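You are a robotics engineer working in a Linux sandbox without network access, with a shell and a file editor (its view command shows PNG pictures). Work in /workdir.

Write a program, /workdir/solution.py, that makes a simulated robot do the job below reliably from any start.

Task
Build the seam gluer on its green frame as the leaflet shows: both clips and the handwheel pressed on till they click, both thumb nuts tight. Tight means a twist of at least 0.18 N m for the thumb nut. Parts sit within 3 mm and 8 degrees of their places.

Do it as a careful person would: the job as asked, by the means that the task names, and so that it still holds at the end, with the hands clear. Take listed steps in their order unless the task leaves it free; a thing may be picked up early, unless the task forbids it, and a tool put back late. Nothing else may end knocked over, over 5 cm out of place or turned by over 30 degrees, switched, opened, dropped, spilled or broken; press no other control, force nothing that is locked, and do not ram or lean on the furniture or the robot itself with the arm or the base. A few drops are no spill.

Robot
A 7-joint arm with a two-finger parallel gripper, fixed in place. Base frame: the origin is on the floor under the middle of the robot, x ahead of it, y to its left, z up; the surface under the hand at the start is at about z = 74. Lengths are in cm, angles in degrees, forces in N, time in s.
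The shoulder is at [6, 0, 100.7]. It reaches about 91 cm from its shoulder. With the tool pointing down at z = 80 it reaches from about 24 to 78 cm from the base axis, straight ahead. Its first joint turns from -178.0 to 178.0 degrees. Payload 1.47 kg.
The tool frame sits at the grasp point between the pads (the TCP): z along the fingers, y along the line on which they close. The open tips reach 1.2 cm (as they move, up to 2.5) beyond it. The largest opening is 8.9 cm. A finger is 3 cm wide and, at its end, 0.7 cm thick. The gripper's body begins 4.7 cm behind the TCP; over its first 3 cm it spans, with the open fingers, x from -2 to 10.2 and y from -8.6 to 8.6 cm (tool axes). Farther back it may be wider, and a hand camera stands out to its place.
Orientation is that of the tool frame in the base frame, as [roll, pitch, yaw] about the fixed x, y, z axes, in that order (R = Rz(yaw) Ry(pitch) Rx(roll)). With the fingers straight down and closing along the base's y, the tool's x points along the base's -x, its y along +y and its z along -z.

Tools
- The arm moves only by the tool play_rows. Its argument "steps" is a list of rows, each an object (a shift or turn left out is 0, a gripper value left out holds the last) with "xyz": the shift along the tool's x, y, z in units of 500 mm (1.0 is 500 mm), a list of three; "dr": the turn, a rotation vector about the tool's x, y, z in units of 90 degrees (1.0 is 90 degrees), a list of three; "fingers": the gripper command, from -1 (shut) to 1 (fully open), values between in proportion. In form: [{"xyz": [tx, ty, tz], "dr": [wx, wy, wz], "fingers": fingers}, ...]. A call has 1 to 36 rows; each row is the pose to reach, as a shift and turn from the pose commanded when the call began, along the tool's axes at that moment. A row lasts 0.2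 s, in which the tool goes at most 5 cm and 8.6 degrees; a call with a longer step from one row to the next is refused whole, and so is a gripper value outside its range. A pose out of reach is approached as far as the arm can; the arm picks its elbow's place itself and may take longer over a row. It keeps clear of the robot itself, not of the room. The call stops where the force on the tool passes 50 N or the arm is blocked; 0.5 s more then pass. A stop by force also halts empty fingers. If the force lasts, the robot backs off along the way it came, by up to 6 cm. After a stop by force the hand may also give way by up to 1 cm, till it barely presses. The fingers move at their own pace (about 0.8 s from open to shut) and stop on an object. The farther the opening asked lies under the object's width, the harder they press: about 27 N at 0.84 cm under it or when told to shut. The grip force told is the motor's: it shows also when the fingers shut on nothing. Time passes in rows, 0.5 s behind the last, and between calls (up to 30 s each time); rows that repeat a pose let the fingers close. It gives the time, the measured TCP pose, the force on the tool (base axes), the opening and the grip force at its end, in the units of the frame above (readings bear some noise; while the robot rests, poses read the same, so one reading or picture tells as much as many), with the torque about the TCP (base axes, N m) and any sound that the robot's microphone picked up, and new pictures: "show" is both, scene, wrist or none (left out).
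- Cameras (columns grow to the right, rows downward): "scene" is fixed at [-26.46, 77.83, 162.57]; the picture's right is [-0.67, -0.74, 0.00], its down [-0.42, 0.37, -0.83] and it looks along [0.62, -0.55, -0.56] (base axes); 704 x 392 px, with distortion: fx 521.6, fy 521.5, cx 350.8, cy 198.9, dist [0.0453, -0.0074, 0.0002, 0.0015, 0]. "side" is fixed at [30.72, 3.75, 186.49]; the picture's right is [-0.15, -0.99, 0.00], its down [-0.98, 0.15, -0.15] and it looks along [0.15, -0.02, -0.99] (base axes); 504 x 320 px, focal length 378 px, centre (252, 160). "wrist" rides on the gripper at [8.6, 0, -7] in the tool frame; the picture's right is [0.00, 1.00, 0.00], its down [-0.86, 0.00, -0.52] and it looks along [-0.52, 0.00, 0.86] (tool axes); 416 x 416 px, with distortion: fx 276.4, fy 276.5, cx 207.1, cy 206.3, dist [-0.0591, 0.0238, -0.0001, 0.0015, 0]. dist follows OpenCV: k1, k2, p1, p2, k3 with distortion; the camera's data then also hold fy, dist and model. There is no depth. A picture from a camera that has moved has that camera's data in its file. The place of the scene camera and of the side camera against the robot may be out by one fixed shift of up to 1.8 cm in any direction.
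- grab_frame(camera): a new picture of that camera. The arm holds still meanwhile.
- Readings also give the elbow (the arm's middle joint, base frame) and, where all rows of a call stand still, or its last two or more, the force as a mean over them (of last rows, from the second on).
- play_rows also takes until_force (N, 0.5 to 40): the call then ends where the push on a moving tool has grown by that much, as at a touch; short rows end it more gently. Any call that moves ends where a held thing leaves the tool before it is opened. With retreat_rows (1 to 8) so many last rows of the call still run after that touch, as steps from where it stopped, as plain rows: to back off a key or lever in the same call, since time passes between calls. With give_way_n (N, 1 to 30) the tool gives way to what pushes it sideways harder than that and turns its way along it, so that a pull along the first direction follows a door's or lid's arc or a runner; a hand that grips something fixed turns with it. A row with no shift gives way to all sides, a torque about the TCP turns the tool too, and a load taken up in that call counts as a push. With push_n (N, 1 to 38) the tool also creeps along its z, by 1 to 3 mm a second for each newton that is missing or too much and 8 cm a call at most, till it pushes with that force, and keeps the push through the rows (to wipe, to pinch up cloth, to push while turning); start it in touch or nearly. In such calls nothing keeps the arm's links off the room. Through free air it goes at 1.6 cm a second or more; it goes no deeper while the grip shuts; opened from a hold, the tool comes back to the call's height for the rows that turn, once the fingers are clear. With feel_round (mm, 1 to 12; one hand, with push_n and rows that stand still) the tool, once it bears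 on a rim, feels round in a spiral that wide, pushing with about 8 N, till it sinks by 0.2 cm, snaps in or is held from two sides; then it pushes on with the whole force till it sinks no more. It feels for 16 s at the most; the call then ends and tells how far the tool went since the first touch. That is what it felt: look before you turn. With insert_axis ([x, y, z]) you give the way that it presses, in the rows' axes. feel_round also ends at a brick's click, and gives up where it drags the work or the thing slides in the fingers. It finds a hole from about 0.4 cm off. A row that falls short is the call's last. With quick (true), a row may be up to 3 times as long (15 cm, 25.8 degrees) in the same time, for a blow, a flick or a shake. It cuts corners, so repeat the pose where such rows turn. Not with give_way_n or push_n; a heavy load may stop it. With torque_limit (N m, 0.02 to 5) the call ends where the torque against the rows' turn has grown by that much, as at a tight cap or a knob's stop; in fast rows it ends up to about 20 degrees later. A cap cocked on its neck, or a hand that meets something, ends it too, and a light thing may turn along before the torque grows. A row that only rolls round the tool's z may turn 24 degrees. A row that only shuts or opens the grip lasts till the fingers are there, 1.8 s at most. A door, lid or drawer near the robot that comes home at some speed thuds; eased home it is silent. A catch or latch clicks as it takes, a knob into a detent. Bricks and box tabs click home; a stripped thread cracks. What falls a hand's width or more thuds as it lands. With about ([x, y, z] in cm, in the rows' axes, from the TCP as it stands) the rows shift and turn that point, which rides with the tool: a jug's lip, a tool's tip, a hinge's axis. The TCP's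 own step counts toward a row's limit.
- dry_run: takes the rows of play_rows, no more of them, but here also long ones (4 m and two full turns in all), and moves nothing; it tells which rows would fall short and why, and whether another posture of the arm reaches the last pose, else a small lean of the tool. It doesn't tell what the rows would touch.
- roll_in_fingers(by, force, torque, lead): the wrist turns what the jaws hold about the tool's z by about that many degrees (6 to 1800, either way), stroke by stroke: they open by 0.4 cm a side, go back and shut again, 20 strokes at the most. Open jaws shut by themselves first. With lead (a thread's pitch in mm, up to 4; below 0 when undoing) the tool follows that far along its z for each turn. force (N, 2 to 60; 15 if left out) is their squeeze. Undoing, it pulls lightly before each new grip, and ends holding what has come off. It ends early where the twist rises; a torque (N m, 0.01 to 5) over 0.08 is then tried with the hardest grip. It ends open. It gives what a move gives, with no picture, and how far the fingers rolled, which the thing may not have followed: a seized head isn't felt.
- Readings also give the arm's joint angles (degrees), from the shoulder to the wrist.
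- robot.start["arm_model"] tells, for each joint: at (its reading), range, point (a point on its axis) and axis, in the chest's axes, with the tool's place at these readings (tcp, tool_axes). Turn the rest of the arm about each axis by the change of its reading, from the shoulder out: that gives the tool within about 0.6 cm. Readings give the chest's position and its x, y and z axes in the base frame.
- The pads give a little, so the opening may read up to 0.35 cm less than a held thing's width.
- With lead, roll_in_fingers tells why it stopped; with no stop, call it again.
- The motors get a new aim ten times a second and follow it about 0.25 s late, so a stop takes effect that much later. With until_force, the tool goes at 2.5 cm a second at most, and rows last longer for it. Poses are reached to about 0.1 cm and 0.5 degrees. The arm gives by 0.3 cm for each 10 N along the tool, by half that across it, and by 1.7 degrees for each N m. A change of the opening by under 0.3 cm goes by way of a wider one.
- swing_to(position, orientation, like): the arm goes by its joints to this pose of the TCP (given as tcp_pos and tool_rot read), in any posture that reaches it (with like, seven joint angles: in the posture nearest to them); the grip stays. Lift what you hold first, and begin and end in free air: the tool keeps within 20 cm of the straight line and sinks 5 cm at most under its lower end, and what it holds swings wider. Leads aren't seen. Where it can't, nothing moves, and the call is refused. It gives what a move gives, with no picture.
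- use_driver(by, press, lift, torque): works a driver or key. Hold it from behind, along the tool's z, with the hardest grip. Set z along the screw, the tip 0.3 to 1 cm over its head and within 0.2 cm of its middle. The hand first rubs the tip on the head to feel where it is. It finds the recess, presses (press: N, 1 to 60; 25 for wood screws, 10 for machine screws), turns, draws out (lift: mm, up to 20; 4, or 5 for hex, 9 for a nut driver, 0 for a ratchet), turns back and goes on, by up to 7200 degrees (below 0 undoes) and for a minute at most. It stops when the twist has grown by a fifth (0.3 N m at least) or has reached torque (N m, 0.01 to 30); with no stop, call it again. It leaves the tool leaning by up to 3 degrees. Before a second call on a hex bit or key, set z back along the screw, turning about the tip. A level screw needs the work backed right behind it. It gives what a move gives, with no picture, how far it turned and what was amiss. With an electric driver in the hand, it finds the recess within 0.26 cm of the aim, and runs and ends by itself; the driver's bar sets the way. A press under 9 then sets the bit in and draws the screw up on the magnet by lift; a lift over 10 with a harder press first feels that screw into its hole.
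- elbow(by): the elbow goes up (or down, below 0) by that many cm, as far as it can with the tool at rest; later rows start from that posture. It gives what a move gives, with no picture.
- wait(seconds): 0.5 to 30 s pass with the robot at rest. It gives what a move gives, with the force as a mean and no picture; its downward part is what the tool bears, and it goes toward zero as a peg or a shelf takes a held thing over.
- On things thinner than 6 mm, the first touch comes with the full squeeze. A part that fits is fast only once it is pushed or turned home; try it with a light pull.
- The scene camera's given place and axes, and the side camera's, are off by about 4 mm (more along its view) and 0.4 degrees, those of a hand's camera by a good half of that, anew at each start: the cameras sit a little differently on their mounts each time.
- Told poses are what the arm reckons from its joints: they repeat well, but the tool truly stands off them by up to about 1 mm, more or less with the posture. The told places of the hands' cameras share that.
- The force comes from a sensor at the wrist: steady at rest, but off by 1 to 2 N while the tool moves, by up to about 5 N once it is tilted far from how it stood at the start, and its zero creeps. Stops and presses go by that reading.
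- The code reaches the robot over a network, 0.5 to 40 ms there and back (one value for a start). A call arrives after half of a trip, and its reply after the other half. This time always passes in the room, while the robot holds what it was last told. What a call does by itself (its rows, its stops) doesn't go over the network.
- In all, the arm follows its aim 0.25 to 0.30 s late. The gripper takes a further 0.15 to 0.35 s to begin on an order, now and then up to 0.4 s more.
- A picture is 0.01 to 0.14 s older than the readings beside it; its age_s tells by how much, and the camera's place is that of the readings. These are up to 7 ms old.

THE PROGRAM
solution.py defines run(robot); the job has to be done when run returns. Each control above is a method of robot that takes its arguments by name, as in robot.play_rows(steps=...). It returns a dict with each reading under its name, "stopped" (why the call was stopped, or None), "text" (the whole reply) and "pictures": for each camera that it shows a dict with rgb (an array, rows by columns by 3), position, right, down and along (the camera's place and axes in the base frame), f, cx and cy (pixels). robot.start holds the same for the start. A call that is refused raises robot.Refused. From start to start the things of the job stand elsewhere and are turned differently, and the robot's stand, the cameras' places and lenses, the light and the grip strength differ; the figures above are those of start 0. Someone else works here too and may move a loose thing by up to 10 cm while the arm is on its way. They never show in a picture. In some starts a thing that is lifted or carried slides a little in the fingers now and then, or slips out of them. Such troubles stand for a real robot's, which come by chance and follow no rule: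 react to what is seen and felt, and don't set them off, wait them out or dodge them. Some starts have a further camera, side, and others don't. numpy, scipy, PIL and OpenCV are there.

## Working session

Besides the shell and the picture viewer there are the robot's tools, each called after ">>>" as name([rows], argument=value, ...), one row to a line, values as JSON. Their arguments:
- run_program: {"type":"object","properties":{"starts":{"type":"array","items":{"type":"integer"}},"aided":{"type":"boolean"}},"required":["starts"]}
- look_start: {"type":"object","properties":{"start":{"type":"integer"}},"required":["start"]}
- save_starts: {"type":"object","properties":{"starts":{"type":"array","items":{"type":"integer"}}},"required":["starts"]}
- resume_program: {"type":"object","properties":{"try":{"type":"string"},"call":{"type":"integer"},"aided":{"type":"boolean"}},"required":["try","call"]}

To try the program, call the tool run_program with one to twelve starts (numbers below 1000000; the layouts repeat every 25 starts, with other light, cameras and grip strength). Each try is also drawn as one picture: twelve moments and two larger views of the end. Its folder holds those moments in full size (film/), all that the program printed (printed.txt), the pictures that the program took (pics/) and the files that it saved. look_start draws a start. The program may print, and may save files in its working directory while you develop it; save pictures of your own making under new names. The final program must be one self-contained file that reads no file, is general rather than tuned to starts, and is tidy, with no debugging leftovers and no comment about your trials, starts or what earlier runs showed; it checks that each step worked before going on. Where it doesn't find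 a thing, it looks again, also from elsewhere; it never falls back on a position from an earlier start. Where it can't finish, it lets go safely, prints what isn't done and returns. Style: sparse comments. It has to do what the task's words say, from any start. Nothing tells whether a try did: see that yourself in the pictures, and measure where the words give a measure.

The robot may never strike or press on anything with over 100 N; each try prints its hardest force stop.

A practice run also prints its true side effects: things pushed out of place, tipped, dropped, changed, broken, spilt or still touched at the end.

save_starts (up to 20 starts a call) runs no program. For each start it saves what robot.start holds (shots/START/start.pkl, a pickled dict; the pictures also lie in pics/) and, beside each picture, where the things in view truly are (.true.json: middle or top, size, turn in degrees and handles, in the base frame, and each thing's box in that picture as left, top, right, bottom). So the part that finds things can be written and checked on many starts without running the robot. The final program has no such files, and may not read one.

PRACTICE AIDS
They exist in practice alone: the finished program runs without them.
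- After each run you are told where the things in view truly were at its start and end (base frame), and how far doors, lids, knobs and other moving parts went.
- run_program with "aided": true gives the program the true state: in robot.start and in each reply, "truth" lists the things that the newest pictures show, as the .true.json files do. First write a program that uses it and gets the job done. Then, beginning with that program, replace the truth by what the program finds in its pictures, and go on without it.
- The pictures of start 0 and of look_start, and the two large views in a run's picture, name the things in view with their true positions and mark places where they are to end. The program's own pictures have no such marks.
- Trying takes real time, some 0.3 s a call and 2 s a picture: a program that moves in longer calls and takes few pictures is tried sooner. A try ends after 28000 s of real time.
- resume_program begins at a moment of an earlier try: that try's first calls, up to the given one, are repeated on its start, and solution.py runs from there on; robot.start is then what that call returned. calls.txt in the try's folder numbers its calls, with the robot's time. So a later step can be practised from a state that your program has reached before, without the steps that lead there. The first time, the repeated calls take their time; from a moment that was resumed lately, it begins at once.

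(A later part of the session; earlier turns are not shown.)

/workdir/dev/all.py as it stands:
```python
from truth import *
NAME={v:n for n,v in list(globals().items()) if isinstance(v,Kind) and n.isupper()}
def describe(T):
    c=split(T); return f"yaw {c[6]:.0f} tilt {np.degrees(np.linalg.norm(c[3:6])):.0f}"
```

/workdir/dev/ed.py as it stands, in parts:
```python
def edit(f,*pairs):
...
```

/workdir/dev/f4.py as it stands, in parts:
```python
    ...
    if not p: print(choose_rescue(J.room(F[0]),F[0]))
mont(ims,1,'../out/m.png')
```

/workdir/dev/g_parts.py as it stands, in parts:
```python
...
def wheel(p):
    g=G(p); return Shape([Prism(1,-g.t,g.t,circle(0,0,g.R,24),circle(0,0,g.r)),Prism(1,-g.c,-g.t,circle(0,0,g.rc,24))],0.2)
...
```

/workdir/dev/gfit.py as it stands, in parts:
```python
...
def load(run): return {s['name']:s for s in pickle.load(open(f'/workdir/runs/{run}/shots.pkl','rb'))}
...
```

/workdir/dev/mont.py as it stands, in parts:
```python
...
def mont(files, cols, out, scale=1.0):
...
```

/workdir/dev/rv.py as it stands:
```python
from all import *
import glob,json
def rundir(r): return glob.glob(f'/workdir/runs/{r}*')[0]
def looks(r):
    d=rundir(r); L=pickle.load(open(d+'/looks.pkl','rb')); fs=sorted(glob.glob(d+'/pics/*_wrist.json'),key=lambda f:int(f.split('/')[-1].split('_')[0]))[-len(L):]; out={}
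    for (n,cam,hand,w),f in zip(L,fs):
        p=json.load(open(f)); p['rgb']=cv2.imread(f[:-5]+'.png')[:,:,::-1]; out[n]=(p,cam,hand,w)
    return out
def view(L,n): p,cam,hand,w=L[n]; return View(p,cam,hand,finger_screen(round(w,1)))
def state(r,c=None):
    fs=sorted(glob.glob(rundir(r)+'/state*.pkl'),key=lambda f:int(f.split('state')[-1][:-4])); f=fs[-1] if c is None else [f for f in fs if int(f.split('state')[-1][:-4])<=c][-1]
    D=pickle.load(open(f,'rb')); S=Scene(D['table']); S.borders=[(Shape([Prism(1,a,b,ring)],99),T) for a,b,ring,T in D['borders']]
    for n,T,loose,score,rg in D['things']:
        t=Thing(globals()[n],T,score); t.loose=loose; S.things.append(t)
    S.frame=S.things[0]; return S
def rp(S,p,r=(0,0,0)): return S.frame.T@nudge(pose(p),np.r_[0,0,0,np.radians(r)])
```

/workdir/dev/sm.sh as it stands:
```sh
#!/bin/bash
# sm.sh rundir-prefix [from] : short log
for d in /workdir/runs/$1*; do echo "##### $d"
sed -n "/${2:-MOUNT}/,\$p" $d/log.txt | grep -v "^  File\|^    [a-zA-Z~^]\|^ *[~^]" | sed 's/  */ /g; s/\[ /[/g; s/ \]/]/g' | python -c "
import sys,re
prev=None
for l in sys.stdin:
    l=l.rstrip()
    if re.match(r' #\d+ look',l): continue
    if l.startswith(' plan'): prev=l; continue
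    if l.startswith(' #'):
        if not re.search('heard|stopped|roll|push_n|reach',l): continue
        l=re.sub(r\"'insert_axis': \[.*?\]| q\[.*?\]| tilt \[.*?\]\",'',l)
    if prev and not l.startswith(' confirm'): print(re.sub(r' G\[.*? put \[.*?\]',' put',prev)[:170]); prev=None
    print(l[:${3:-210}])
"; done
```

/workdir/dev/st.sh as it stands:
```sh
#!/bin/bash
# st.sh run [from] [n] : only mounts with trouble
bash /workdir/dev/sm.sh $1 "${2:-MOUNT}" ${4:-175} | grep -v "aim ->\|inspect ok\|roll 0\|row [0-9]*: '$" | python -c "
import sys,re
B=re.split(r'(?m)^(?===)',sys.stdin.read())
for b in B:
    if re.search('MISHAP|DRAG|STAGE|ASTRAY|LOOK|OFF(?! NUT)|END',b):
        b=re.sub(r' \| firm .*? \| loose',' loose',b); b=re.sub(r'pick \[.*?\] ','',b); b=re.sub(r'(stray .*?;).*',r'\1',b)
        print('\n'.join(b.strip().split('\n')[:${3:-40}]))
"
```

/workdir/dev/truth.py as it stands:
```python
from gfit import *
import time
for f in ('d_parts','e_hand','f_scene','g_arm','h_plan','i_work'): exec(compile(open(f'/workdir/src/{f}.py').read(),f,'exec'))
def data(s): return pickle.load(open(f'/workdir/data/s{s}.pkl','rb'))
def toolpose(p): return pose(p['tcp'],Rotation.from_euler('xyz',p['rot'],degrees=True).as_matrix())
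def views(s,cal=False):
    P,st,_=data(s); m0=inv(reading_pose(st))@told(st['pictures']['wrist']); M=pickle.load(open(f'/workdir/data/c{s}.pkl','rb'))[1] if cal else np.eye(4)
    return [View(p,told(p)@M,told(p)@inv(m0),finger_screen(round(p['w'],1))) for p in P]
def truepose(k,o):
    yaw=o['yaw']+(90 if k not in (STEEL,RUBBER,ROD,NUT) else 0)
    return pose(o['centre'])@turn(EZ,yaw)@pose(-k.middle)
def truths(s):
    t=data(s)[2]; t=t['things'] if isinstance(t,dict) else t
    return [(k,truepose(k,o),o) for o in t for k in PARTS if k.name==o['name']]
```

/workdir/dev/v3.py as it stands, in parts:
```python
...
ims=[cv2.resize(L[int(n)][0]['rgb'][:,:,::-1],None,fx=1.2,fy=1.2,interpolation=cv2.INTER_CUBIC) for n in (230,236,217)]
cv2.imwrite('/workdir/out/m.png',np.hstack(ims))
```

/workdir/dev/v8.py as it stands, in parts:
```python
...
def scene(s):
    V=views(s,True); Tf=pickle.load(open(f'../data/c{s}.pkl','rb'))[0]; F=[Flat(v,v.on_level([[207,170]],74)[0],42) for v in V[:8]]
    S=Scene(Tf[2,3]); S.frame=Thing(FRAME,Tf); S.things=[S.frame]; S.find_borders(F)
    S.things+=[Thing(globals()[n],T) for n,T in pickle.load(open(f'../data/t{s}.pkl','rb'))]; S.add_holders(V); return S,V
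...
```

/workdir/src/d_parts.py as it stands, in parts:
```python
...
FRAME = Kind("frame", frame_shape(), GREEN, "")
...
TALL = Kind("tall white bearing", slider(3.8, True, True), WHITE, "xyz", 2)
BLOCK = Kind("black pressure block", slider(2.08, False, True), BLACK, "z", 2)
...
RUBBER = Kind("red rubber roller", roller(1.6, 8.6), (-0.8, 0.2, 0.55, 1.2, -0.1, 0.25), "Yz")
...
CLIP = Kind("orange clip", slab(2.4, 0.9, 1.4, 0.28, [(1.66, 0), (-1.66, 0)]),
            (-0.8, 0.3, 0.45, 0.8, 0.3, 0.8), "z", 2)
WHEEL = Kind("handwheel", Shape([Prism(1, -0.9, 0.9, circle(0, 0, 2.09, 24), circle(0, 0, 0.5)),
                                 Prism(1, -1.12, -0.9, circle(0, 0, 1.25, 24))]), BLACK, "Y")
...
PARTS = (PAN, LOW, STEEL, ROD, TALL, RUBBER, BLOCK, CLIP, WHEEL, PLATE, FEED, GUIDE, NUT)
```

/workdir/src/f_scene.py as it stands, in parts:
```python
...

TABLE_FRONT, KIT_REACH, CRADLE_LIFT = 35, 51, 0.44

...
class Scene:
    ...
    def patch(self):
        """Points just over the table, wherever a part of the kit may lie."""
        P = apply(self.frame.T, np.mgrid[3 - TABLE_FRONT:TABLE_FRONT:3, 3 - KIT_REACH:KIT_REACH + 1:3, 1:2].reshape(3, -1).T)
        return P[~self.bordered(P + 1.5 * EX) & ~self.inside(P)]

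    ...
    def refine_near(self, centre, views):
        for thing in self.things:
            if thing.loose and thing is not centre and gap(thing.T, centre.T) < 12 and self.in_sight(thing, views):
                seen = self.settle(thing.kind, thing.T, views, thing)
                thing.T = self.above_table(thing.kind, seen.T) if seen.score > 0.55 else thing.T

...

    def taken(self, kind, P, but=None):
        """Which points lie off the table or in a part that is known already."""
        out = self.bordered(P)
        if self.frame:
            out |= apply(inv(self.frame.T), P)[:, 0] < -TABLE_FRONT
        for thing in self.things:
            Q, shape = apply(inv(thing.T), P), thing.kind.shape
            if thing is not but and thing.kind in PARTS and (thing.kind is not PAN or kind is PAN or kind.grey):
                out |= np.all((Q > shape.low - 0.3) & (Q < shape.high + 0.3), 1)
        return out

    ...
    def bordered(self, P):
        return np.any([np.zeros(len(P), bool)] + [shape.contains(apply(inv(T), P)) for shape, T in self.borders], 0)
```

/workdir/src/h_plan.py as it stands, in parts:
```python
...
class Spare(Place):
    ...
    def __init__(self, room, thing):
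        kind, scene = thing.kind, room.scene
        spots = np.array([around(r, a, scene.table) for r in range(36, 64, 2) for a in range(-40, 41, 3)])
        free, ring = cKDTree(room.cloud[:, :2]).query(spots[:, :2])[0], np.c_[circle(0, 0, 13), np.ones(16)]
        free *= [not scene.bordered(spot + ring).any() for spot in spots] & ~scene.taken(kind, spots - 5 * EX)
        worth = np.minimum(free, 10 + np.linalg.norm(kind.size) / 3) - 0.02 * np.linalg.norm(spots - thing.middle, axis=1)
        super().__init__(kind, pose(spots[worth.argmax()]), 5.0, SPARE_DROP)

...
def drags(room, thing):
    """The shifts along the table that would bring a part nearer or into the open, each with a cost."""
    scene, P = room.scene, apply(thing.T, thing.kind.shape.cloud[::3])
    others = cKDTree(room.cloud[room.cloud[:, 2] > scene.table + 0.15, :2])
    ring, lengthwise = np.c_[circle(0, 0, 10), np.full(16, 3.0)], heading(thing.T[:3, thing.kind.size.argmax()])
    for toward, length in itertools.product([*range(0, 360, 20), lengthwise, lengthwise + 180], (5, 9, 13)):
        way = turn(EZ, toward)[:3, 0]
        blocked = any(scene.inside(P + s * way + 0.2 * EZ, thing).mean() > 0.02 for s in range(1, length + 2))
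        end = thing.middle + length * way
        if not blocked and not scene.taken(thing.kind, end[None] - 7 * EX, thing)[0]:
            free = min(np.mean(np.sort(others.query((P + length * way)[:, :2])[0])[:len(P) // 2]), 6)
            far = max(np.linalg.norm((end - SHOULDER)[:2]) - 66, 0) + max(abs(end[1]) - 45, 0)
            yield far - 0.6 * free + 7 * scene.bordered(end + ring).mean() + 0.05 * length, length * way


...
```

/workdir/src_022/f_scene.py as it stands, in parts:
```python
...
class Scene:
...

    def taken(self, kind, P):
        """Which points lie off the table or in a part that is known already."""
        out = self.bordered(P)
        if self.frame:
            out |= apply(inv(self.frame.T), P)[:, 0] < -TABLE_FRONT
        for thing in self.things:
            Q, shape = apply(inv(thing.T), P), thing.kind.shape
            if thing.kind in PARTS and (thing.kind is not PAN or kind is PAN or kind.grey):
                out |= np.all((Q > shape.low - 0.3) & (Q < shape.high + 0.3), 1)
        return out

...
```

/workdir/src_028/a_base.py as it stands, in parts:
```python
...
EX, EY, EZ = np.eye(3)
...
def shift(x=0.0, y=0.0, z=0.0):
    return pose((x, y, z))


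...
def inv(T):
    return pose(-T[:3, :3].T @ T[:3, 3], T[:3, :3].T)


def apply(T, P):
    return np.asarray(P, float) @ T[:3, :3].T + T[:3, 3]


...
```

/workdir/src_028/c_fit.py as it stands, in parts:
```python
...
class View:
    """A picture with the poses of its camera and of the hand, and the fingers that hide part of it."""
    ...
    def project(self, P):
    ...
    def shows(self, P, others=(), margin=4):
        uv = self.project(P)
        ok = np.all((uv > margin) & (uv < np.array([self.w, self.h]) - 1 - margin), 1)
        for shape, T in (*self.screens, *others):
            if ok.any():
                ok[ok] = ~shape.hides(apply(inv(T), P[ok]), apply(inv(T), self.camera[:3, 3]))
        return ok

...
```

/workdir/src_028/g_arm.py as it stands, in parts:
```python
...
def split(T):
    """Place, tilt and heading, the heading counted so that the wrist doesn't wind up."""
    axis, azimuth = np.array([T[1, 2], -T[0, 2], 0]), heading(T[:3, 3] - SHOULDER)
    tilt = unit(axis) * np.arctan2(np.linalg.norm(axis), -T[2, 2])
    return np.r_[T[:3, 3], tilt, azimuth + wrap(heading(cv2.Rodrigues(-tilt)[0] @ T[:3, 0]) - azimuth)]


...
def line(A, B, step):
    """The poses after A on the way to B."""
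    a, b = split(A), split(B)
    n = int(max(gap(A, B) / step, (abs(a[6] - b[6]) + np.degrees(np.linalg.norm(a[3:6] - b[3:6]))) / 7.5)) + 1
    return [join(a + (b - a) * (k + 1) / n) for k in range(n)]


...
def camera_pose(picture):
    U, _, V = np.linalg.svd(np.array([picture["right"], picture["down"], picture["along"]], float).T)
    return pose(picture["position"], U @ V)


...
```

>>> run_program(starts=[18,19,20,21])

```text
start 18: the program ran to its end; ended at 1097 s after 377 calls; force stops 0; side effects: none; picture: runs/034_start18/film.png
truly, at the start (base frame, cm): low bronze bearing middle [53.5, 25.8, 74.9], turned -126.0 degrees; low bronze bearing middle [72.7, 46.6, 74.9], turned -20.0 degrees; tall white bearing middle [72.3, 37.1, 75.9], turned 153.0 degrees; tall white bearing middle [38.2, 24.6, 75.9], turned -139.0 degrees; black pressure block middle [46.0, 23.6, 75.0], turned 137.0 degrees; black pressure block middle [72.6, 28.8, 75.0], turned -137.0 degrees; steel paste roller middle [49.4, -16.3, 77.5], turned 0.0 degrees; red rubber roller middle [56.9, -15.2, 77.5], turned 0.0 degrees; brass metering rod middle [63.4, -14.1, 77.4], turned 0.0 degrees; paste pan middle [71.8, 8.6, 75.8], turned -99.0 degrees; feed table middle [45.3, 49.9, 74.3], turned -92.0 degrees; yellow delivery plate middle [61.0, 40.2, 74.4], turned -61.0 degrees; blue side guide middle [51.3, 41.1, 74.6], turned 74.0 degrees; blue side guide middle [30.0, 18.1, 74.6], turned 97.0 degrees; orange clip middle [65.4, 23.1, 74.7], turned -127.0 degrees; thumb nut middle [54.4, -33.3, 74.7], turned -4.0 degrees
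truly, at the end (base frame, cm): low bronze bearing middle [57.0, 0.9, 78.9], turned -90.0 degrees; low bronze bearing middle [57.0, 15.7, 78.9], turned 90.0 degrees; tall white bearing middle [57.1, 15.7, 81.7], turned 90.0 degrees; tall white bearing middle [57.1, 0.9, 81.7], turned -90.0 degrees; black pressure block middle [57.1, 0.9, 84.7], turned 90.0 degrees; black pressure block middle [57.0, 15.7, 84.7], turned 90.0 degrees; steel paste roller middle [57.0, 7.3, 79.8], turned 0.0 degrees; red rubber roller middle [57.1, 8.4, 83.6], turned -180.0 degrees; brass metering rod middle [59.8, 9.4, 80.6], turned 0.0 degrees; paste pan middle [57.0, 8.4, 76.8], turned -90.0 degrees; feed table middle [51.5, 8.3, 81.7], turned -90.0 degrees; yellow delivery plate middle [63.2, 8.3, 81.4], turned -90.0 degrees; blue side guide middle [51.5, 12.8, 82.6], turned 90.0 degrees; blue side guide middle [51.5, 3.9, 82.6], turned 90.0 degrees; orange clip middle [57.0, 0.9, 86.5], turned -90.0 degrees; thumb nut middle [50.1, 12.7, 83.9], turned -26.0 degrees

start 19: the program ran to its end; ended at 1162 s after 416 calls; force stops 0; side effects: none; picture: runs/034_start19/film.png
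truly, at the start (base frame, cm): low bronze bearing middle [40.3, -10.6, 74.9], turned 35.0 degrees; low bronze bearing middle [62.7, 29.2, 74.9], turned -118.0 degrees; tall white bearing middle [69.7, -1.3, 75.9], turned 96.0 degrees; tall white bearing middle [60.6, 9.9, 75.9], turned -33.0 degrees; black pressure block middle [53.9, 10.8, 75.0], turned 63.0 degrees; black pressure block middle [81.9, 32.5, 75.0], turned -101.0 degrees; steel paste roller middle [49.4, -26.3, 77.5], turned 0.0 degrees; red rubber roller middle [56.9, -25.2, 77.5], turned 0.0 degrees; brass metering rod middle [63.4, -24.1, 77.4], turned 0.0 degrees; paste pan middle [46.0, 18.8, 75.8], turned -74.0 degrees; feed table middle [45.3, 33.6, 74.3], turned -93.0 degrees; yellow delivery plate middle [64.7, 41.6, 75.8], turned -84.0 degrees; blue side guide middle [67.7, 18.0, 74.6], turned -55.0 degrees; blue side guide middle [72.3, 46.3, 74.6], turned 149.0 degrees; orange clip middle [71.2, -43.9, 74.7], turned 32.0 degrees; thumb nut middle [61.4, -43.2, 74.7], turned -125.0 degrees
truly, at the end (base frame, cm): low bronze bearing middle [57.0, 5.7, 78.9], turned -90.0 degrees; tall white bearing middle [57.1, -9.1, 81.7], turned 90.0 degrees; tall white bearing middle [57.0, 5.7, 81.7], turned -90.0 degrees; black pressure block middle [57.1, -9.1, 84.7], turned -90.0 degrees; black pressure block middle [57.0, 5.7, 84.7], turned 90.0 degrees; steel paste roller middle [57.0, -2.7, 79.8], turned 0.0 degrees; red rubber roller middle [57.1, -1.7, 83.6], turned 0.0 degrees; brass metering rod middle [59.7, -0.7, 80.6], turned 1.0 degrees; paste pan middle [57.0, -1.8, 76.8], turned -90.0 degrees; feed table middle [51.5, -1.7, 81.7], turned -90.0 degrees; yellow delivery plate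 middle [63.2, -1.7, 81.4], turned -90.0 degrees; blue side guide middle [51.6, -6.2, 82.6], turned -90.0 degrees; blue side guide middle [51.6, 2.6, 82.6], turned 90.0 degrees; orange clip middle [57.0, 5.7, 86.5], turned 90.0 degrees; thumb nut middle [50.1, 2.7, 83.9], turned -153.0 degrees; orange clip middle [57.0, -9.1, 86.5], turned 90.0 degrees
the grip on the black pressure block failed; trying again
the black pressure block isn't where it was; trying again

start 20: the program ran to its end; ended at 1323 s after 513 calls; force stops 0; side effects: none; picture: runs/034_start20/film.png
truly, at the start (base frame, cm): low bronze bearing middle [56.1, 27.6, 74.9], turned 147.0 degrees; low bronze bearing middle [53.6, 34.4, 74.9], turned -82.0 degrees; tall white bearing middle [77.9, 11.1, 75.9], turned 54.0 degrees; tall white bearing middle [63.1, 16.5, 75.9], turned -30.0 degrees; black pressure block middle [41.7, 17.3, 75.0], turned 78.0 degrees; black pressure block middle [60.7, 32.0, 75.0], turned -161.0 degrees; steel paste roller middle [54.4, -21.3, 77.5], turned 0.0 degrees; red rubber roller middle [61.9, -20.2, 77.5], turned 0.0 degrees; brass metering rod middle [68.4, -19.1, 77.4], turned 0.0 degrees; paste pan middle [73.5, 26.1, 75.8], turned -93.0 degrees; feed table middle [56.6, 44.4, 75.7], turned -83.0 degrees; yellow delivery plate middle [77.0, 42.4, 74.4], turned -75.0 degrees; blue side guide middle [58.1, 18.9, 74.6], turned -23.0 degrees; blue side guide middle [73.8, 0.5, 74.6], turned 165.0 degrees; orange clip middle [82.3, -26.6, 74.7], turned 150.0 degrees; thumb nut middle [46.4, -0.8, 74.7], turned 13.0 degrees
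truly, at the end (base frame, cm): low bronze bearing middle [62.1, -4.1, 78.9], turned 90.0 degrees; low bronze bearing middle [62.0, 10.7, 78.9], turned -90.0 degrees; tall white bearing middle [62.1, 10.7, 81.7], turned 90.0 degrees; tall white bearing middle [62.1, -4.1, 81.7], turned -90.0 degrees; black pressure block middle [62.1, -4.1, 84.7], turned 90.0 degrees; black pressure block middle [62.1, 10.7, 84.7], turned 90.0 degrees; steel paste roller middle [62.1, 2.3, 79.8], turned 0.0 degrees; red rubber roller middle [62.1, 3.3, 83.6], turned 0.0 degrees; brass metering rod middle [64.8, 4.3, 80.6], turned 0.0 degrees; paste pan middle [62.0, 3.2, 76.8], turned -90.0 degrees; feed table middle [56.4, 3.3, 81.7], turned -90.0 degrees; yellow delivery plate middle [68.2, 3.3, 81.4], turned -90.0 degrees; blue side guide middle [56.5, -1.1, 82.6], turned -90.0 degrees; blue side guide middle [56.5, 7.6, 82.6], turned 90.0 degrees; orange clip middle [62.0, 10.7, 86.5], turned -90.0 degrees; thumb nut middle [55.1, -1.1, 83.9], turned -8.0 degrees
a move fell short (stopped in row 1: the held thing left the tool; the commanded pose is now the measured one); trying again
a move fell short (stopped in row 2: the held thing left the tool; the commanded pose is now the measured one); trying again
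a move fell short (stopped in row 17: the held thing left the tool; the commanded pose is now the measured one); trying again
a move fell short (stopped in row 5: the held thing left the tool; the commanded pose is now the measured one); trying again

start 21: the program ran to its end; ended at 1193 s after 427 calls; force stops 0; side effects: none; picture: runs/034_start21/film.png
truly, at the start (base frame, cm): low bronze bearing middle [37.8, 13.8, 74.9], turned -131.0 degrees; low bronze bearing middle [60.4, 32.1, 74.9], turned 2.0 degrees; tall white bearing middle [53.7, 19.2, 75.9], turned 115.0 degrees; tall white bearing middle [79.3, 38.2, 75.9], turned -93.0 degrees; black pressure block middle [42.7, 3.8, 75.0], turned 51.0 degrees; black pressure block middle [47.3, 16.1, 75.0], turned -21.0 degrees; steel paste roller middle [49.4, -21.3, 77.5], turned 0.0 degrees; red rubber roller middle [56.9, -20.2, 77.5], turned 0.0 degrees; brass metering rod middle [63.4, -19.1, 77.4], turned 0.0 degrees; paste pan middle [66.2, 19.2, 75.8], turned 136.0 degrees; feed table middle [46.2, 46.8, 75.0], turned -108.0 degrees; yellow delivery plate middle [73.0, 37.0, 74.4], turned -90.0 degrees; blue side guide middle [55.5, 26.8, 74.6], turned 178.0 degrees; blue side guide middle [68.0, 38.7, 74.6], turned -6.0 degrees; orange clip middle [72.7, -19.8, 74.7], turned -163.0 degrees; thumb nut middle [32.7, -15.3, 74.7], turned -139.0 degrees
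truly, at the end (base frame, cm): low bronze bearing middle [57.0, -4.1, 78.9], turned -90.0 degrees; low bronze bearing middle [57.0, 10.8, 78.9], turned -90.0 degrees; tall white bearing middle [57.0, -4.1, 81.7], turned 90.0 degrees; tall white bearing middle [57.0, 10.8, 81.7], turned 90.0 degrees; black pressure block middle [57.0, -4.0, 84.7], turned -90.0 degrees; black pressure block middle [57.0, 10.8, 84.7], turned -90.0 degrees; steel paste roller middle [57.0, 2.4, 79.8], turned 0.0 degrees; red rubber roller middle [57.0, 3.4, 83.6], turned 0.0 degrees; brass metering rod middle [59.8, 4.4, 80.6], turned 0.0 degrees; paste pan middle [57.0, 3.3, 76.8], turned 90.0 degrees; feed table middle [51.4, 3.4, 81.7], turned -90.0 degrees; yellow delivery plate middle [63.1, 3.4, 81.4], turned -90.0 degrees; blue side guide middle [51.5, -1.0, 82.6], turned 90.0 degrees; blue side guide middle [51.5, 7.8, 82.6], turned -90.0 degrees; orange clip middle [57.0, 10.7, 86.5], turned -90.0 degrees; thumb nut middle [50.1, -1.1, 83.9], turned -162.0 degrees
```

```bash
cd /workdir/runs; for d in 034_*; do echo "== $d snaps $(grep -c 'heard: .*snap' $d/log.txt) pops $(grep -c 'heard: .*pop' $d/log.txt) unwind $(grep -c UNWIND $d/log.txt) $(grep END $d/log.txt)"; grep " roll 0" $d/log.txt | grep -i "torque.*stopped\|stopped" | sed 's/.*q\[[^]]*\]//' | cut -c1-260 | tail -2; done; cd ../dev; bash st.sh 034_start20 MOUNT 16 170; ls ../runs/034_start20/film
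```

```text
== 034_start18 snaps 3 pops 0 unwind 1 END real 1387s robot 1148 cpu 165
 fingers rolled: 1.0 | strokes: 2 | stopped: the twist at the wrist rose to the torque asked for
 fingers rolled: 10.0 | strokes: 2 | stopped: the twist at the wrist rose to the torque asked for
== 034_start19 snaps 3 pops 0 unwind 1 END real 1495s robot 1242 cpu 180
 fingers rolled: 1.0 | strokes: 2 | stopped: the twist at the wrist rose to the torque asked for
 fingers rolled: 10.0 | strokes: 2 | stopped: the twist at the wrist rose to the torque asked for
== 034_start20 snaps 3 pops 0 unwind 2 END real 1704s robot 1419 cpu 203
 fingers rolled: 10.0 | strokes: 2 | stopped: the twist at the wrist rose to the torque asked for
 fingers rolled: 11.0 | strokes: 2 | stopped: the twist at the wrist rose to the torque asked for
== 034_start21 snaps 3 pops 0 unwind 2 END real 1520s robot 1270 cpu 172
 fingers rolled: 40.0 | strokes: 2 | stopped: the twist at the wrist rose to the torque asked for
 fingers rolled: 26.0 | strokes: 2 | stopped: the twist at the wrist rose to the torque asked for
== MOUNT LOW (0.0, -7.42, 4.0) after call 62 real 291 robot 124
 confirm 0.79 moved [-0.06 -0.03 -0.02] 0.4
 plan LOW at [55.97 27.58 74.89] cost 3.0 yaw 56.7 tilt [0. -0.] w1.92 put yaw 0.1 tilt [0. 0.] drop 0.3 direct
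 #70 t161 play 13 -> [-5.87 24.29 10.89] yaw 56.8 F[0.2 -0.1 0.4] w0.00 stopped in row 1: the held thing left the tool; the commanded pose is now the measured one
 MISHAP a move fell short (stopped in row 1: the held thing left the tool; the commanded pose is now the measured one)
 LOOK FOR LOW
 stray [-6.41 25.69 -0.] r[-0.1 -0. 73.8] 0.72 ;
 stray [-6.44 25.71 -0.] r[-0. -0. 73.4] 0.78 ;
 confirm 0.76 moved [0.02 -0.06 -0.] 0.2
 plan LOW at [55.46 29. 74.9] cost 3.0 yaw 73.3 tilt [0. -0.] w1.92 put yaw 0.1 tilt [0. 0.] drop 0.3 direct
 held 0.67 slid [-0.01 -0.04 -0.] 0.1 loose 0.69 [0.04 -0.08 -0.06] 0.7
== MOUNT LOW (0.0, 7.42, 4.0) after call 100 real 394 robot 206
 confirm 0.84 moved [-0.02 -0.04 -0.03] 0.8
 plan LOW at [53.44 34.43 74.89] cost 3.0 yaw 8.2 tilt [-0. 0.] w1.92 put yaw 0.1 tilt [0. 0.] drop 0.3 direct
 #109 t246 play 11 -> [-8.16 31.25 12.64] yaw 8.2 F[1.2 0.9 4.] w0.00 stopped in row 2: the held thing left the tool; the commanded pose is now the measured one
 MISHAP a move fell short (stopped in row 2: the held thing left the tool; the commanded pose is now the measured one)
 LOOK FOR LOW
 stray [-9.14 29.96 -0.] r[-0. -0. -54.8] 0.78 ;
 stray [-9.13 29.97 0.01] r[0.4 -0.2 -54.9] 0.77 ;
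 confirm 0.84 moved [-0.01 0.03 -0.02] 0.4
 plan LOW at [52.73 33.33 74.89] cost 3.0 yaw -54.7 tilt [0. 0.] w1.92 put yaw 0.1 tilt [0. 0.] drop 0.3 direct
 held 0.74 slid [-0.02 0.02 -0.] 0.2 loose 0.78 [0.02 0.03 -0.05] 1.0
== MOUNT CLIP (0.0, 7.42, 11.83) after call 262 real 729 robot 503
 confirm 0.77 moved [-0.05 -0.04 -0.01] 0.4
 plan CLIP at [82.29 -26.54 74.69] cost 5.3 yaw -30.0 tilt [-11. -19.1] w4.80 put yaw 30.0 tilt [11. -19.1] drop 0.0 STAGE
 #270 t560 play 17 -> [-22.81 -31.3 15.31] yaw 29.8 F[-2.5 -1.7 -5.8] w0.00 heard: thud | stopped in row 17: the held thing left the tool; the commanded pose is now the m
 MISHAP a move fell short (stopped in row 17: the held thing left the tool; the commanded pose is now the measured one)
 LOOK FOR CLIP
 stray [-31.86 -32.53 1.4] r[156.5 -88.7 -0.1] 0.86 ;
 stray [-31.79 -32.53 1.42] r[156.1 -88.5 -0.] 0.84 ;
 confirm 0.87 moved [0.01 0. -0.02] 0.5
 plan CLIP at [30.16 -29.21 74.69] cost 0.5 yaw -59.1 tilt [-0. -0.] w1.80 put yaw 0.1 tilt [0. 0.] drop 0.0 direct
 held 0.78 slid [0.01 -0. 0.] 0.1 loose 0.79 [-0.04 -0. 0.07] 0.3
 #297 t611 play 9 {'until_force': 25} -> [0.01 7.41 14.78] yaw 0.0 F[-6.4 -0.1 10.3] w1.80 heard: snap
== MOUNT PLATE (6.2, 0.0, 7.0) after call 314 real 879 robot 634
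 confirm 0.85 moved [-0.04 -0.03 -0.03] 0.8
 plan PLATE at [76.87 42.5 74.4] NONE
 DRAG PLATE
 rescue [15.39 34.26 3.07] yaw 75.0 tilt [38.6 -10.4] open 6.4 by [-9.96 -8.36 0.]
 LOOK FOR PLATE
 stray [14.87 40.69 0.03] r[-0.2 -0.3 27.1] 0.87 ;
 stray [14.87 40.7 0.07] r[0.7 0.2 27.3] 0.83 ;
 confirm 0.87 moved [-0.06 -0.03 -0.07] 0.7
 plan PLATE at [76.67 44.04 74.4] NONE
 DRAG PLATE
 rescue [14.46 39.97 3.01] yaw -38.1 tilt [31.5 -24.7] open 0.0 by [-6.5 -11.26 0.]
 LOOK FOR PLATE
 stray [8.21 29.51 0.2] r[1.1 -5.9 21.8] 0.80 ;
 stray [8.21 29.52 0.19] r[1. -5.5 21.8] 0.79 ;
 confirm 0.91 moved [-0.02 -0.1 -0.19] 5.6
== MOUNT GUIDE (-5.52, -4.4, 8.0) after call 420 real 1110 robot 836
 confirm 0.77 moved [0.01 0.04 -0.01] 0.3
 plan GUIDE at [73.74 0.61 74.59] cost 0.5 yaw -14.4 tilt [-0. -0.] w5.40 put yaw 0.0 tilt [0. -0.] drop 0.0 STAGE
 held 0.76 slid [-0.03 -0.03 0.] 0.0 loose 0.76 [-0.13 -0.05 0.08] 0.6
 confirm 0.84 moved [0.06 -0.03 -0.01] 0.3
 plan GUIDE at [58.05 18.91 74.59] cost 0.9 yaw 67.6 tilt [0. -0.] w1.60 put yaw 0.1 tilt [0. 0.] drop 0.0 direct
 held 0.74 slid [0.01 -0.01 0.] 0.1 loose 0.72 [-0.08 -0. 0.11] 0.9
== MOUNT NUT (-6.92, 4.4, 10.05) after call 488 real 1463 robot 1178
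 confirm 0.75 moved [-0.1 0.01 -0.09] 6.1
 plan NUT at [45.64 -10.66 74.7] cost 0.0 yaw -0.0 tilt [0. 0.] w2.57 put yaw 0.1 tilt [0. 0.] drop 0.0 direct
 held 0.75 slid [-0.01 -0.01 -0.] 0.0 loose 0.76 [0.03 -0.01 -0.05] 0.4
END real 1704s robot 1419 cpu 203
00_0s.png
01_44s.png
02_77s.png
03_157s.png
04_210s.png
05_309s.png
06_381s.png
07_533s.png
08_667s.png
09_916s.png
10_1124s.png
11_1323s.png
```

```bash
cd /workdir/dev; cat > ends.py <<'E'
import sys,glob,cv2,numpy as np
out=[]
for d in sorted(glob.glob(f'/workdir/runs/{sys.argv[1]}*')):
    im=cv2.imread(d+'/film.png'); h=im.shape[0]
    big=cv2.imread(sorted(glob.glob(d+'/film/*.png'))[-1]); 
    g=((big[...,1].astype(int)-big[...,2]>18)&(big[...,1].astype(int)-big[...,0]>3)&(big[...,1]<130)).astype(np.float32)
    g=cv2.GaussianBlur(g,(0,0),14); y,x=np.unravel_index(g.argmax(),g.shape); y-=12
    P=cv2.copyMakeBorder(big,80,80,80,80,cv2.BORDER_CONSTANT); c=cv2.resize(P[y+25:y+135,x+15:x+145],None,fx=3.6,fy=3.6,interpolation=cv2.INTER_CUBIC)
    w=cv2.resize(im[h-400:,760:1160],(c.shape[0],)*2)
    c=np.hstack([c,w]); cv2.putText(c,d.split('/')[-1],(5,20),0,0.7,(255,255,255),2); out.append(c)
out+=[out[0]*0]*(len(out)%2)
cv2.imwrite('/workdir/out/m.png',np.vstack([np.hstack(out[i:i+2]) for i in range(0,len(out),2)]))
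E
python ends.py 034
```

```text
(no output)
```

View /workdir/out/m.png

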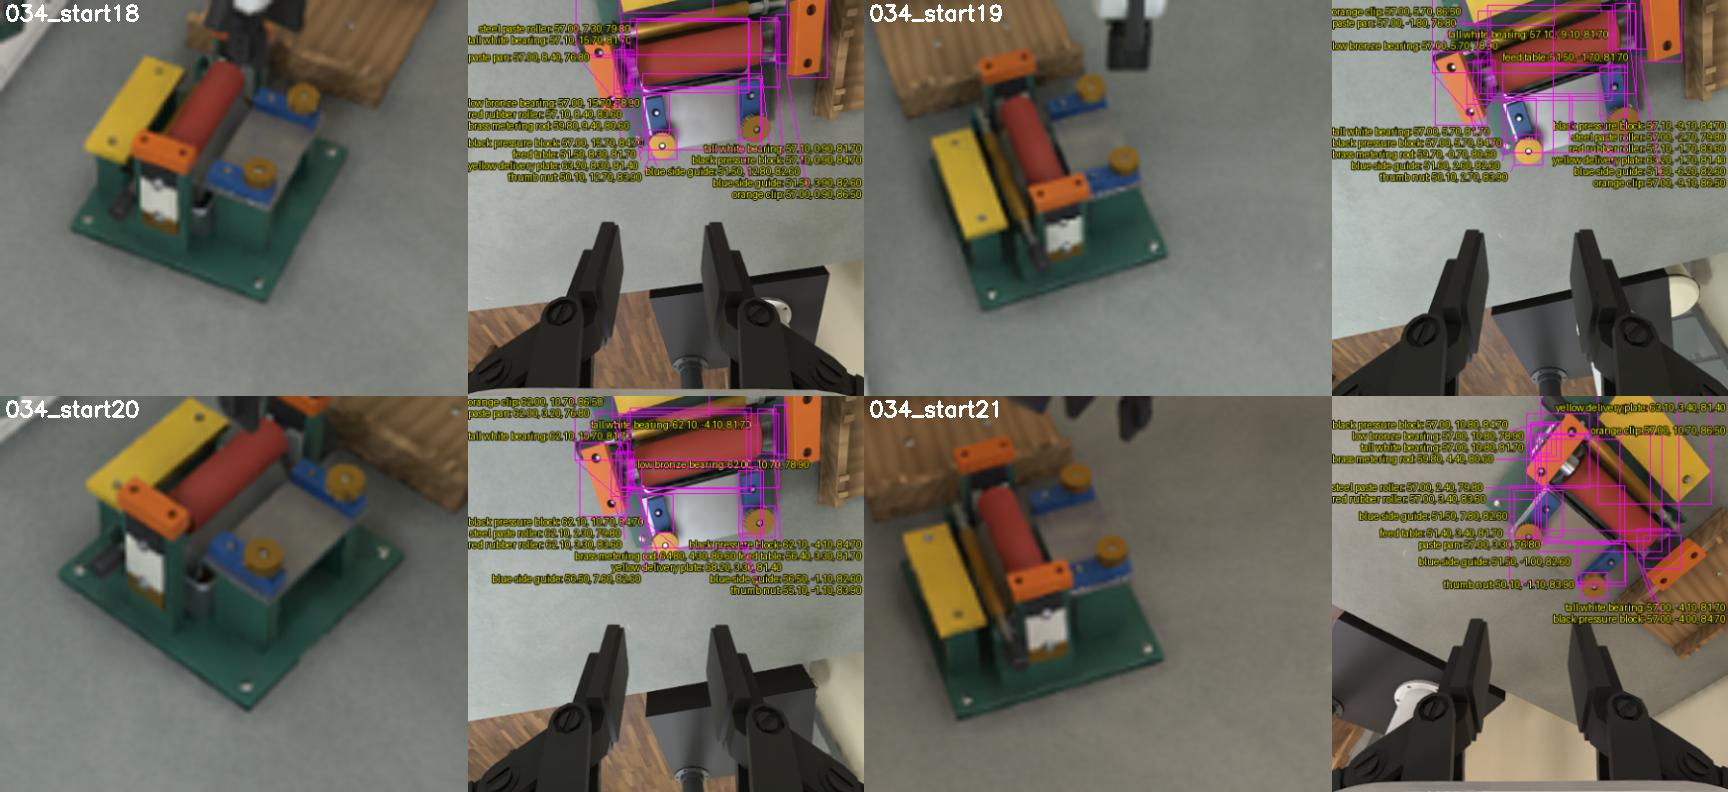

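```bash
cd /workdir/dev; export OMP_NUM_THREADS=1; cat > wheel.py <<'E'
# wheel.py RUN x,y ... : the last picture that shows the handwheel's seat
from all import *
import glob,json
ims=[]
for d,xy in zip(sorted(glob.glob(f'/workdir/runs/{sys.argv[1]}*'),key=lambda d:int(d.split('start')[-1])),sys.argv[2:]):
    F=shift(*map(float,xy.split(',')),74); P=apply(F@shift(0,-9.9,5.8),WHEEL.shape.wire[::9]); oth=[(FRAME.shape,F),(CLIP.shape,F@shift(0,-7.42,11.83)),(TALL.shape,F@shift(0,-7.42,5.83)),(BLOCK.shape,F@shift(0,-7.42,9.67)),(RUBBER.shape,F@shift(0,0,9.6))]
    for f in sorted(glob.glob(d+'/pics/*_wrist.json'),key=lambda f:-int(f.split('/')[-1].split('_')[0])):
        p=json.load(open(f)); p['rgb']=cv2.imread(f[:-5]+'.png')[:,:,::-1]; v=View(p,camera_pose(p))
        if v.shows(P,oth).mean()>0.45:
            u,w=v.project(P).mean(0).astype(int); im=cv2.copyMakeBorder(p['rgb'][:,:,::-1].copy(),70,70,70,70,0)[w:w+140,u:u+140]
            im=cv2.resize(im,None,fx=2.5,fy=2.5,interpolation=cv2.INTER_CUBIC); cv2.putText(im,d.split('/')[-1]+' #'+f.split('/')[-1][:3],(5,20),0,0.6,(255,255,0),2); ims.append(im); break
mont(ims,4,'../out/m.png')
E
python wheel.py 034 57,8.3 57,-1.7 62,3.3 57,3.3
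python - <<'E'
from rv import *
ims=[]
for r in ('034_start18','034_start20','034_start21'):
    L=looks(r); S=state(r); g=np.mgrid[-45:-15:0.1,-55:55:0.1].transpose(1,2,0); P=apply(S.frame.T,np.dstack([g,0*g[...,0]]).reshape(-1,3)); acc=[]
    for n in list(L)[:30]:
        v=view(L,n); uv=v.project(P).astype(np.float32).reshape(*g.shape[:2],2); ok=v.shows(P[::1],margin=2).reshape(g.shape[:2]) if False else None
        im=cv2.remap(v.rgb,uv,None,cv2.INTER_LINEAR); m=cv2.remap(v.open,uv,None,cv2.INTER_NEAREST)>0; im[~m]=np.nan; acc.append(im)
    im=np.nan_to_num(np.nanmedian(acc,0))[::-1,::-1,::-1].astype(np.uint8).copy()
    for x in (-30,-35,-40): y=int((-15-x)*10); cv2.line(im,(0,y),(30,y),(0,255,255),1); cv2.putText(im,str(x),(32,y+4),0,0.4,(0,255,255))
    ims.append(im)
cv2.imwrite('../out/e.png',np.vstack(ims))
E
```

```text
<stdin>:8: RuntimeWarning: All-NaN slice encountered
```

View /workdir/out/m.png

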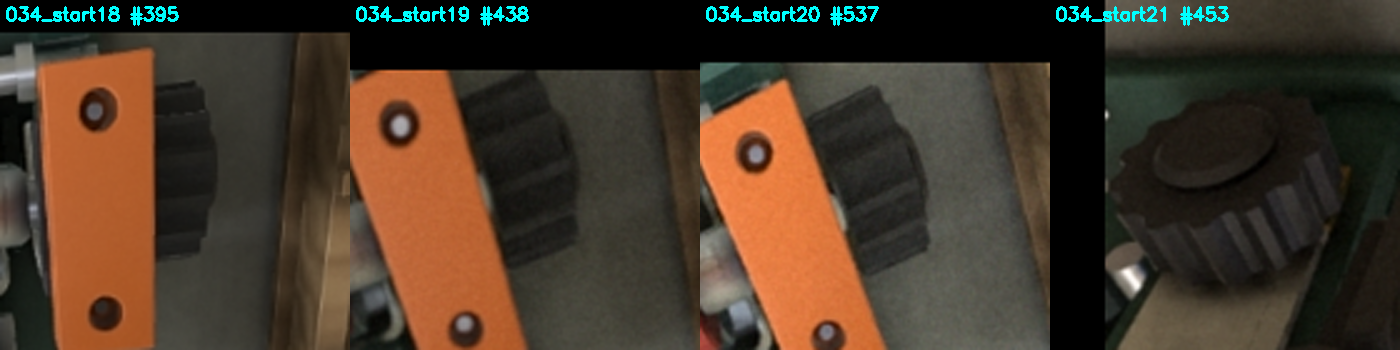

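View /workdir/out/e.png

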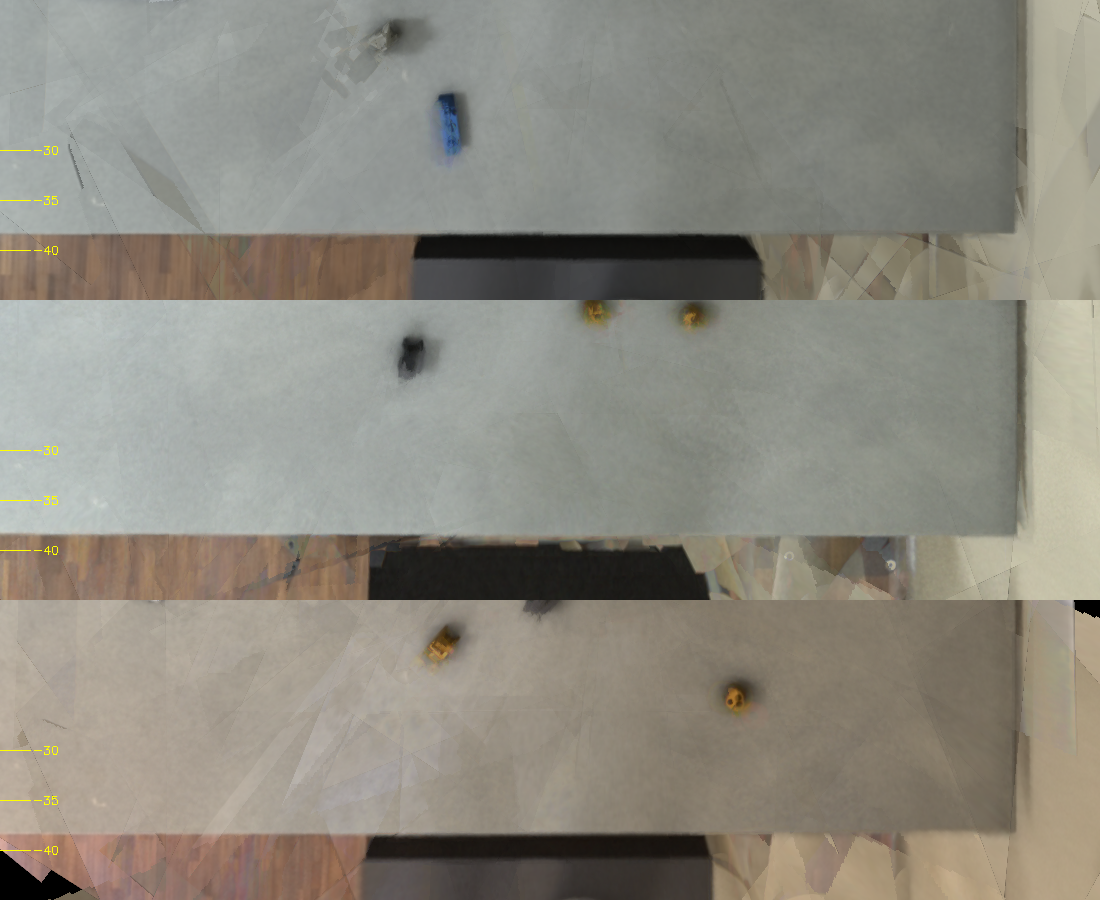

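```bash
cd /workdir/dev; cp -r ../src ../src_034; python - <<'E'
from ed import edit
edit('f_scene.py',
 ('TABLE_FRONT, KIT_REACH, CRADLE_LIFT = 35, 51, 0.44','TABLE_FRONT, KIT_DEPTH, KIT_REACH, CRADLE_LIFT = 38, 35, 51, 0.44'),
 ('np.mgrid[3 - TABLE_FRONT:TABLE_FRONT:3,','np.mgrid[3 - KIT_DEPTH:KIT_DEPTH:3,'))
edit('h_plan.py',
 ('spots - 5 * EX)','spots - 15 * EX)'),('end[None] - 7 * EX','end[None] - 10 * EX'))
E
grep -n "15 \* EX" ../src/h_plan.py; grep -n "10 \* EX" ../src/h_plan.py
```

```text
246:        free *= [not scene.bordered(spot + ring).any() for spot in spots] & ~scene.taken(kind, spots - 15 * EX)
307:        if not blocked and not scene.taken(thing.kind, end[None] - 10 * EX, thing)[0]:
```

```bash
cd /workdir/dev; python - <<'E'
from ed import edit
edit('f_scene.py',
 (('    def taken(self','        for thing in self.things:\n            Q, shape'),'''    def inland(self, P):
        """How far these points are from the table's front edge."""
        return apply(inv(self.frame.T), P)[..., 0] + TABLE_FRONT if self.frame else np.inf

    def taken(self, kind, P, but=None):
        """Which points lie off the table or in a part that is known already."""
        out = self.bordered(P) | (self.inland(P) < 0)
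'''))
edit('h_plan.py',
 ('& ~scene.taken(kind, spots - 15 * EX)','& (scene.inland(spots) > 15)'),
 ('not scene.taken(thing.kind, end[None] - 10 * EX, thing)[0]','scene.inland(end) > 10'))
E
grep -n "taken(" ../src/*.py; python - <<'E'
from ed import edit
edit('f_scene.py',('def taken(self, kind, P, but=None):','def taken(self, kind, P):'),('if thing is not but and thing.kind in PARTS and','if thing.kind in PARTS and'))
E
(cat stress.py; echo 'SEED, LIMIT, P_ANY = 2, 2900, 0.25; P_DROP = {STEEL: 1.0, RUBBER: 0.5, ROD: 0.4, LOW: 0.1, WHEEL: 0.3}') > xs.py; python build.py dev extra=xs.py; export OMP_NUM_THREADS=1; timeout 300 python p3.py 1 3 2>&1 | tail -5 | cut -c1-300
```

```text
../src/f_scene.py:80:            sound = flat.view.shows(middles + [0, 0, 0.3], self.solids()) & ~self.taken(kind, middles)
../src/f_scene.py:176:            if P[:, 2].min() > self.table - 0.5 and not self.taken(kind, thing.middle[None])[0]:
../src/f_scene.py:235:                    if thing.score > least and self.lacks(kind) and not self.taken(kind, thing.middle[None])[0]:
../src/f_scene.py:291:    def taken(self, kind, P, but=None):
3 [57. -2.] 34s BLO 5/30, WHE 6/21/6
```

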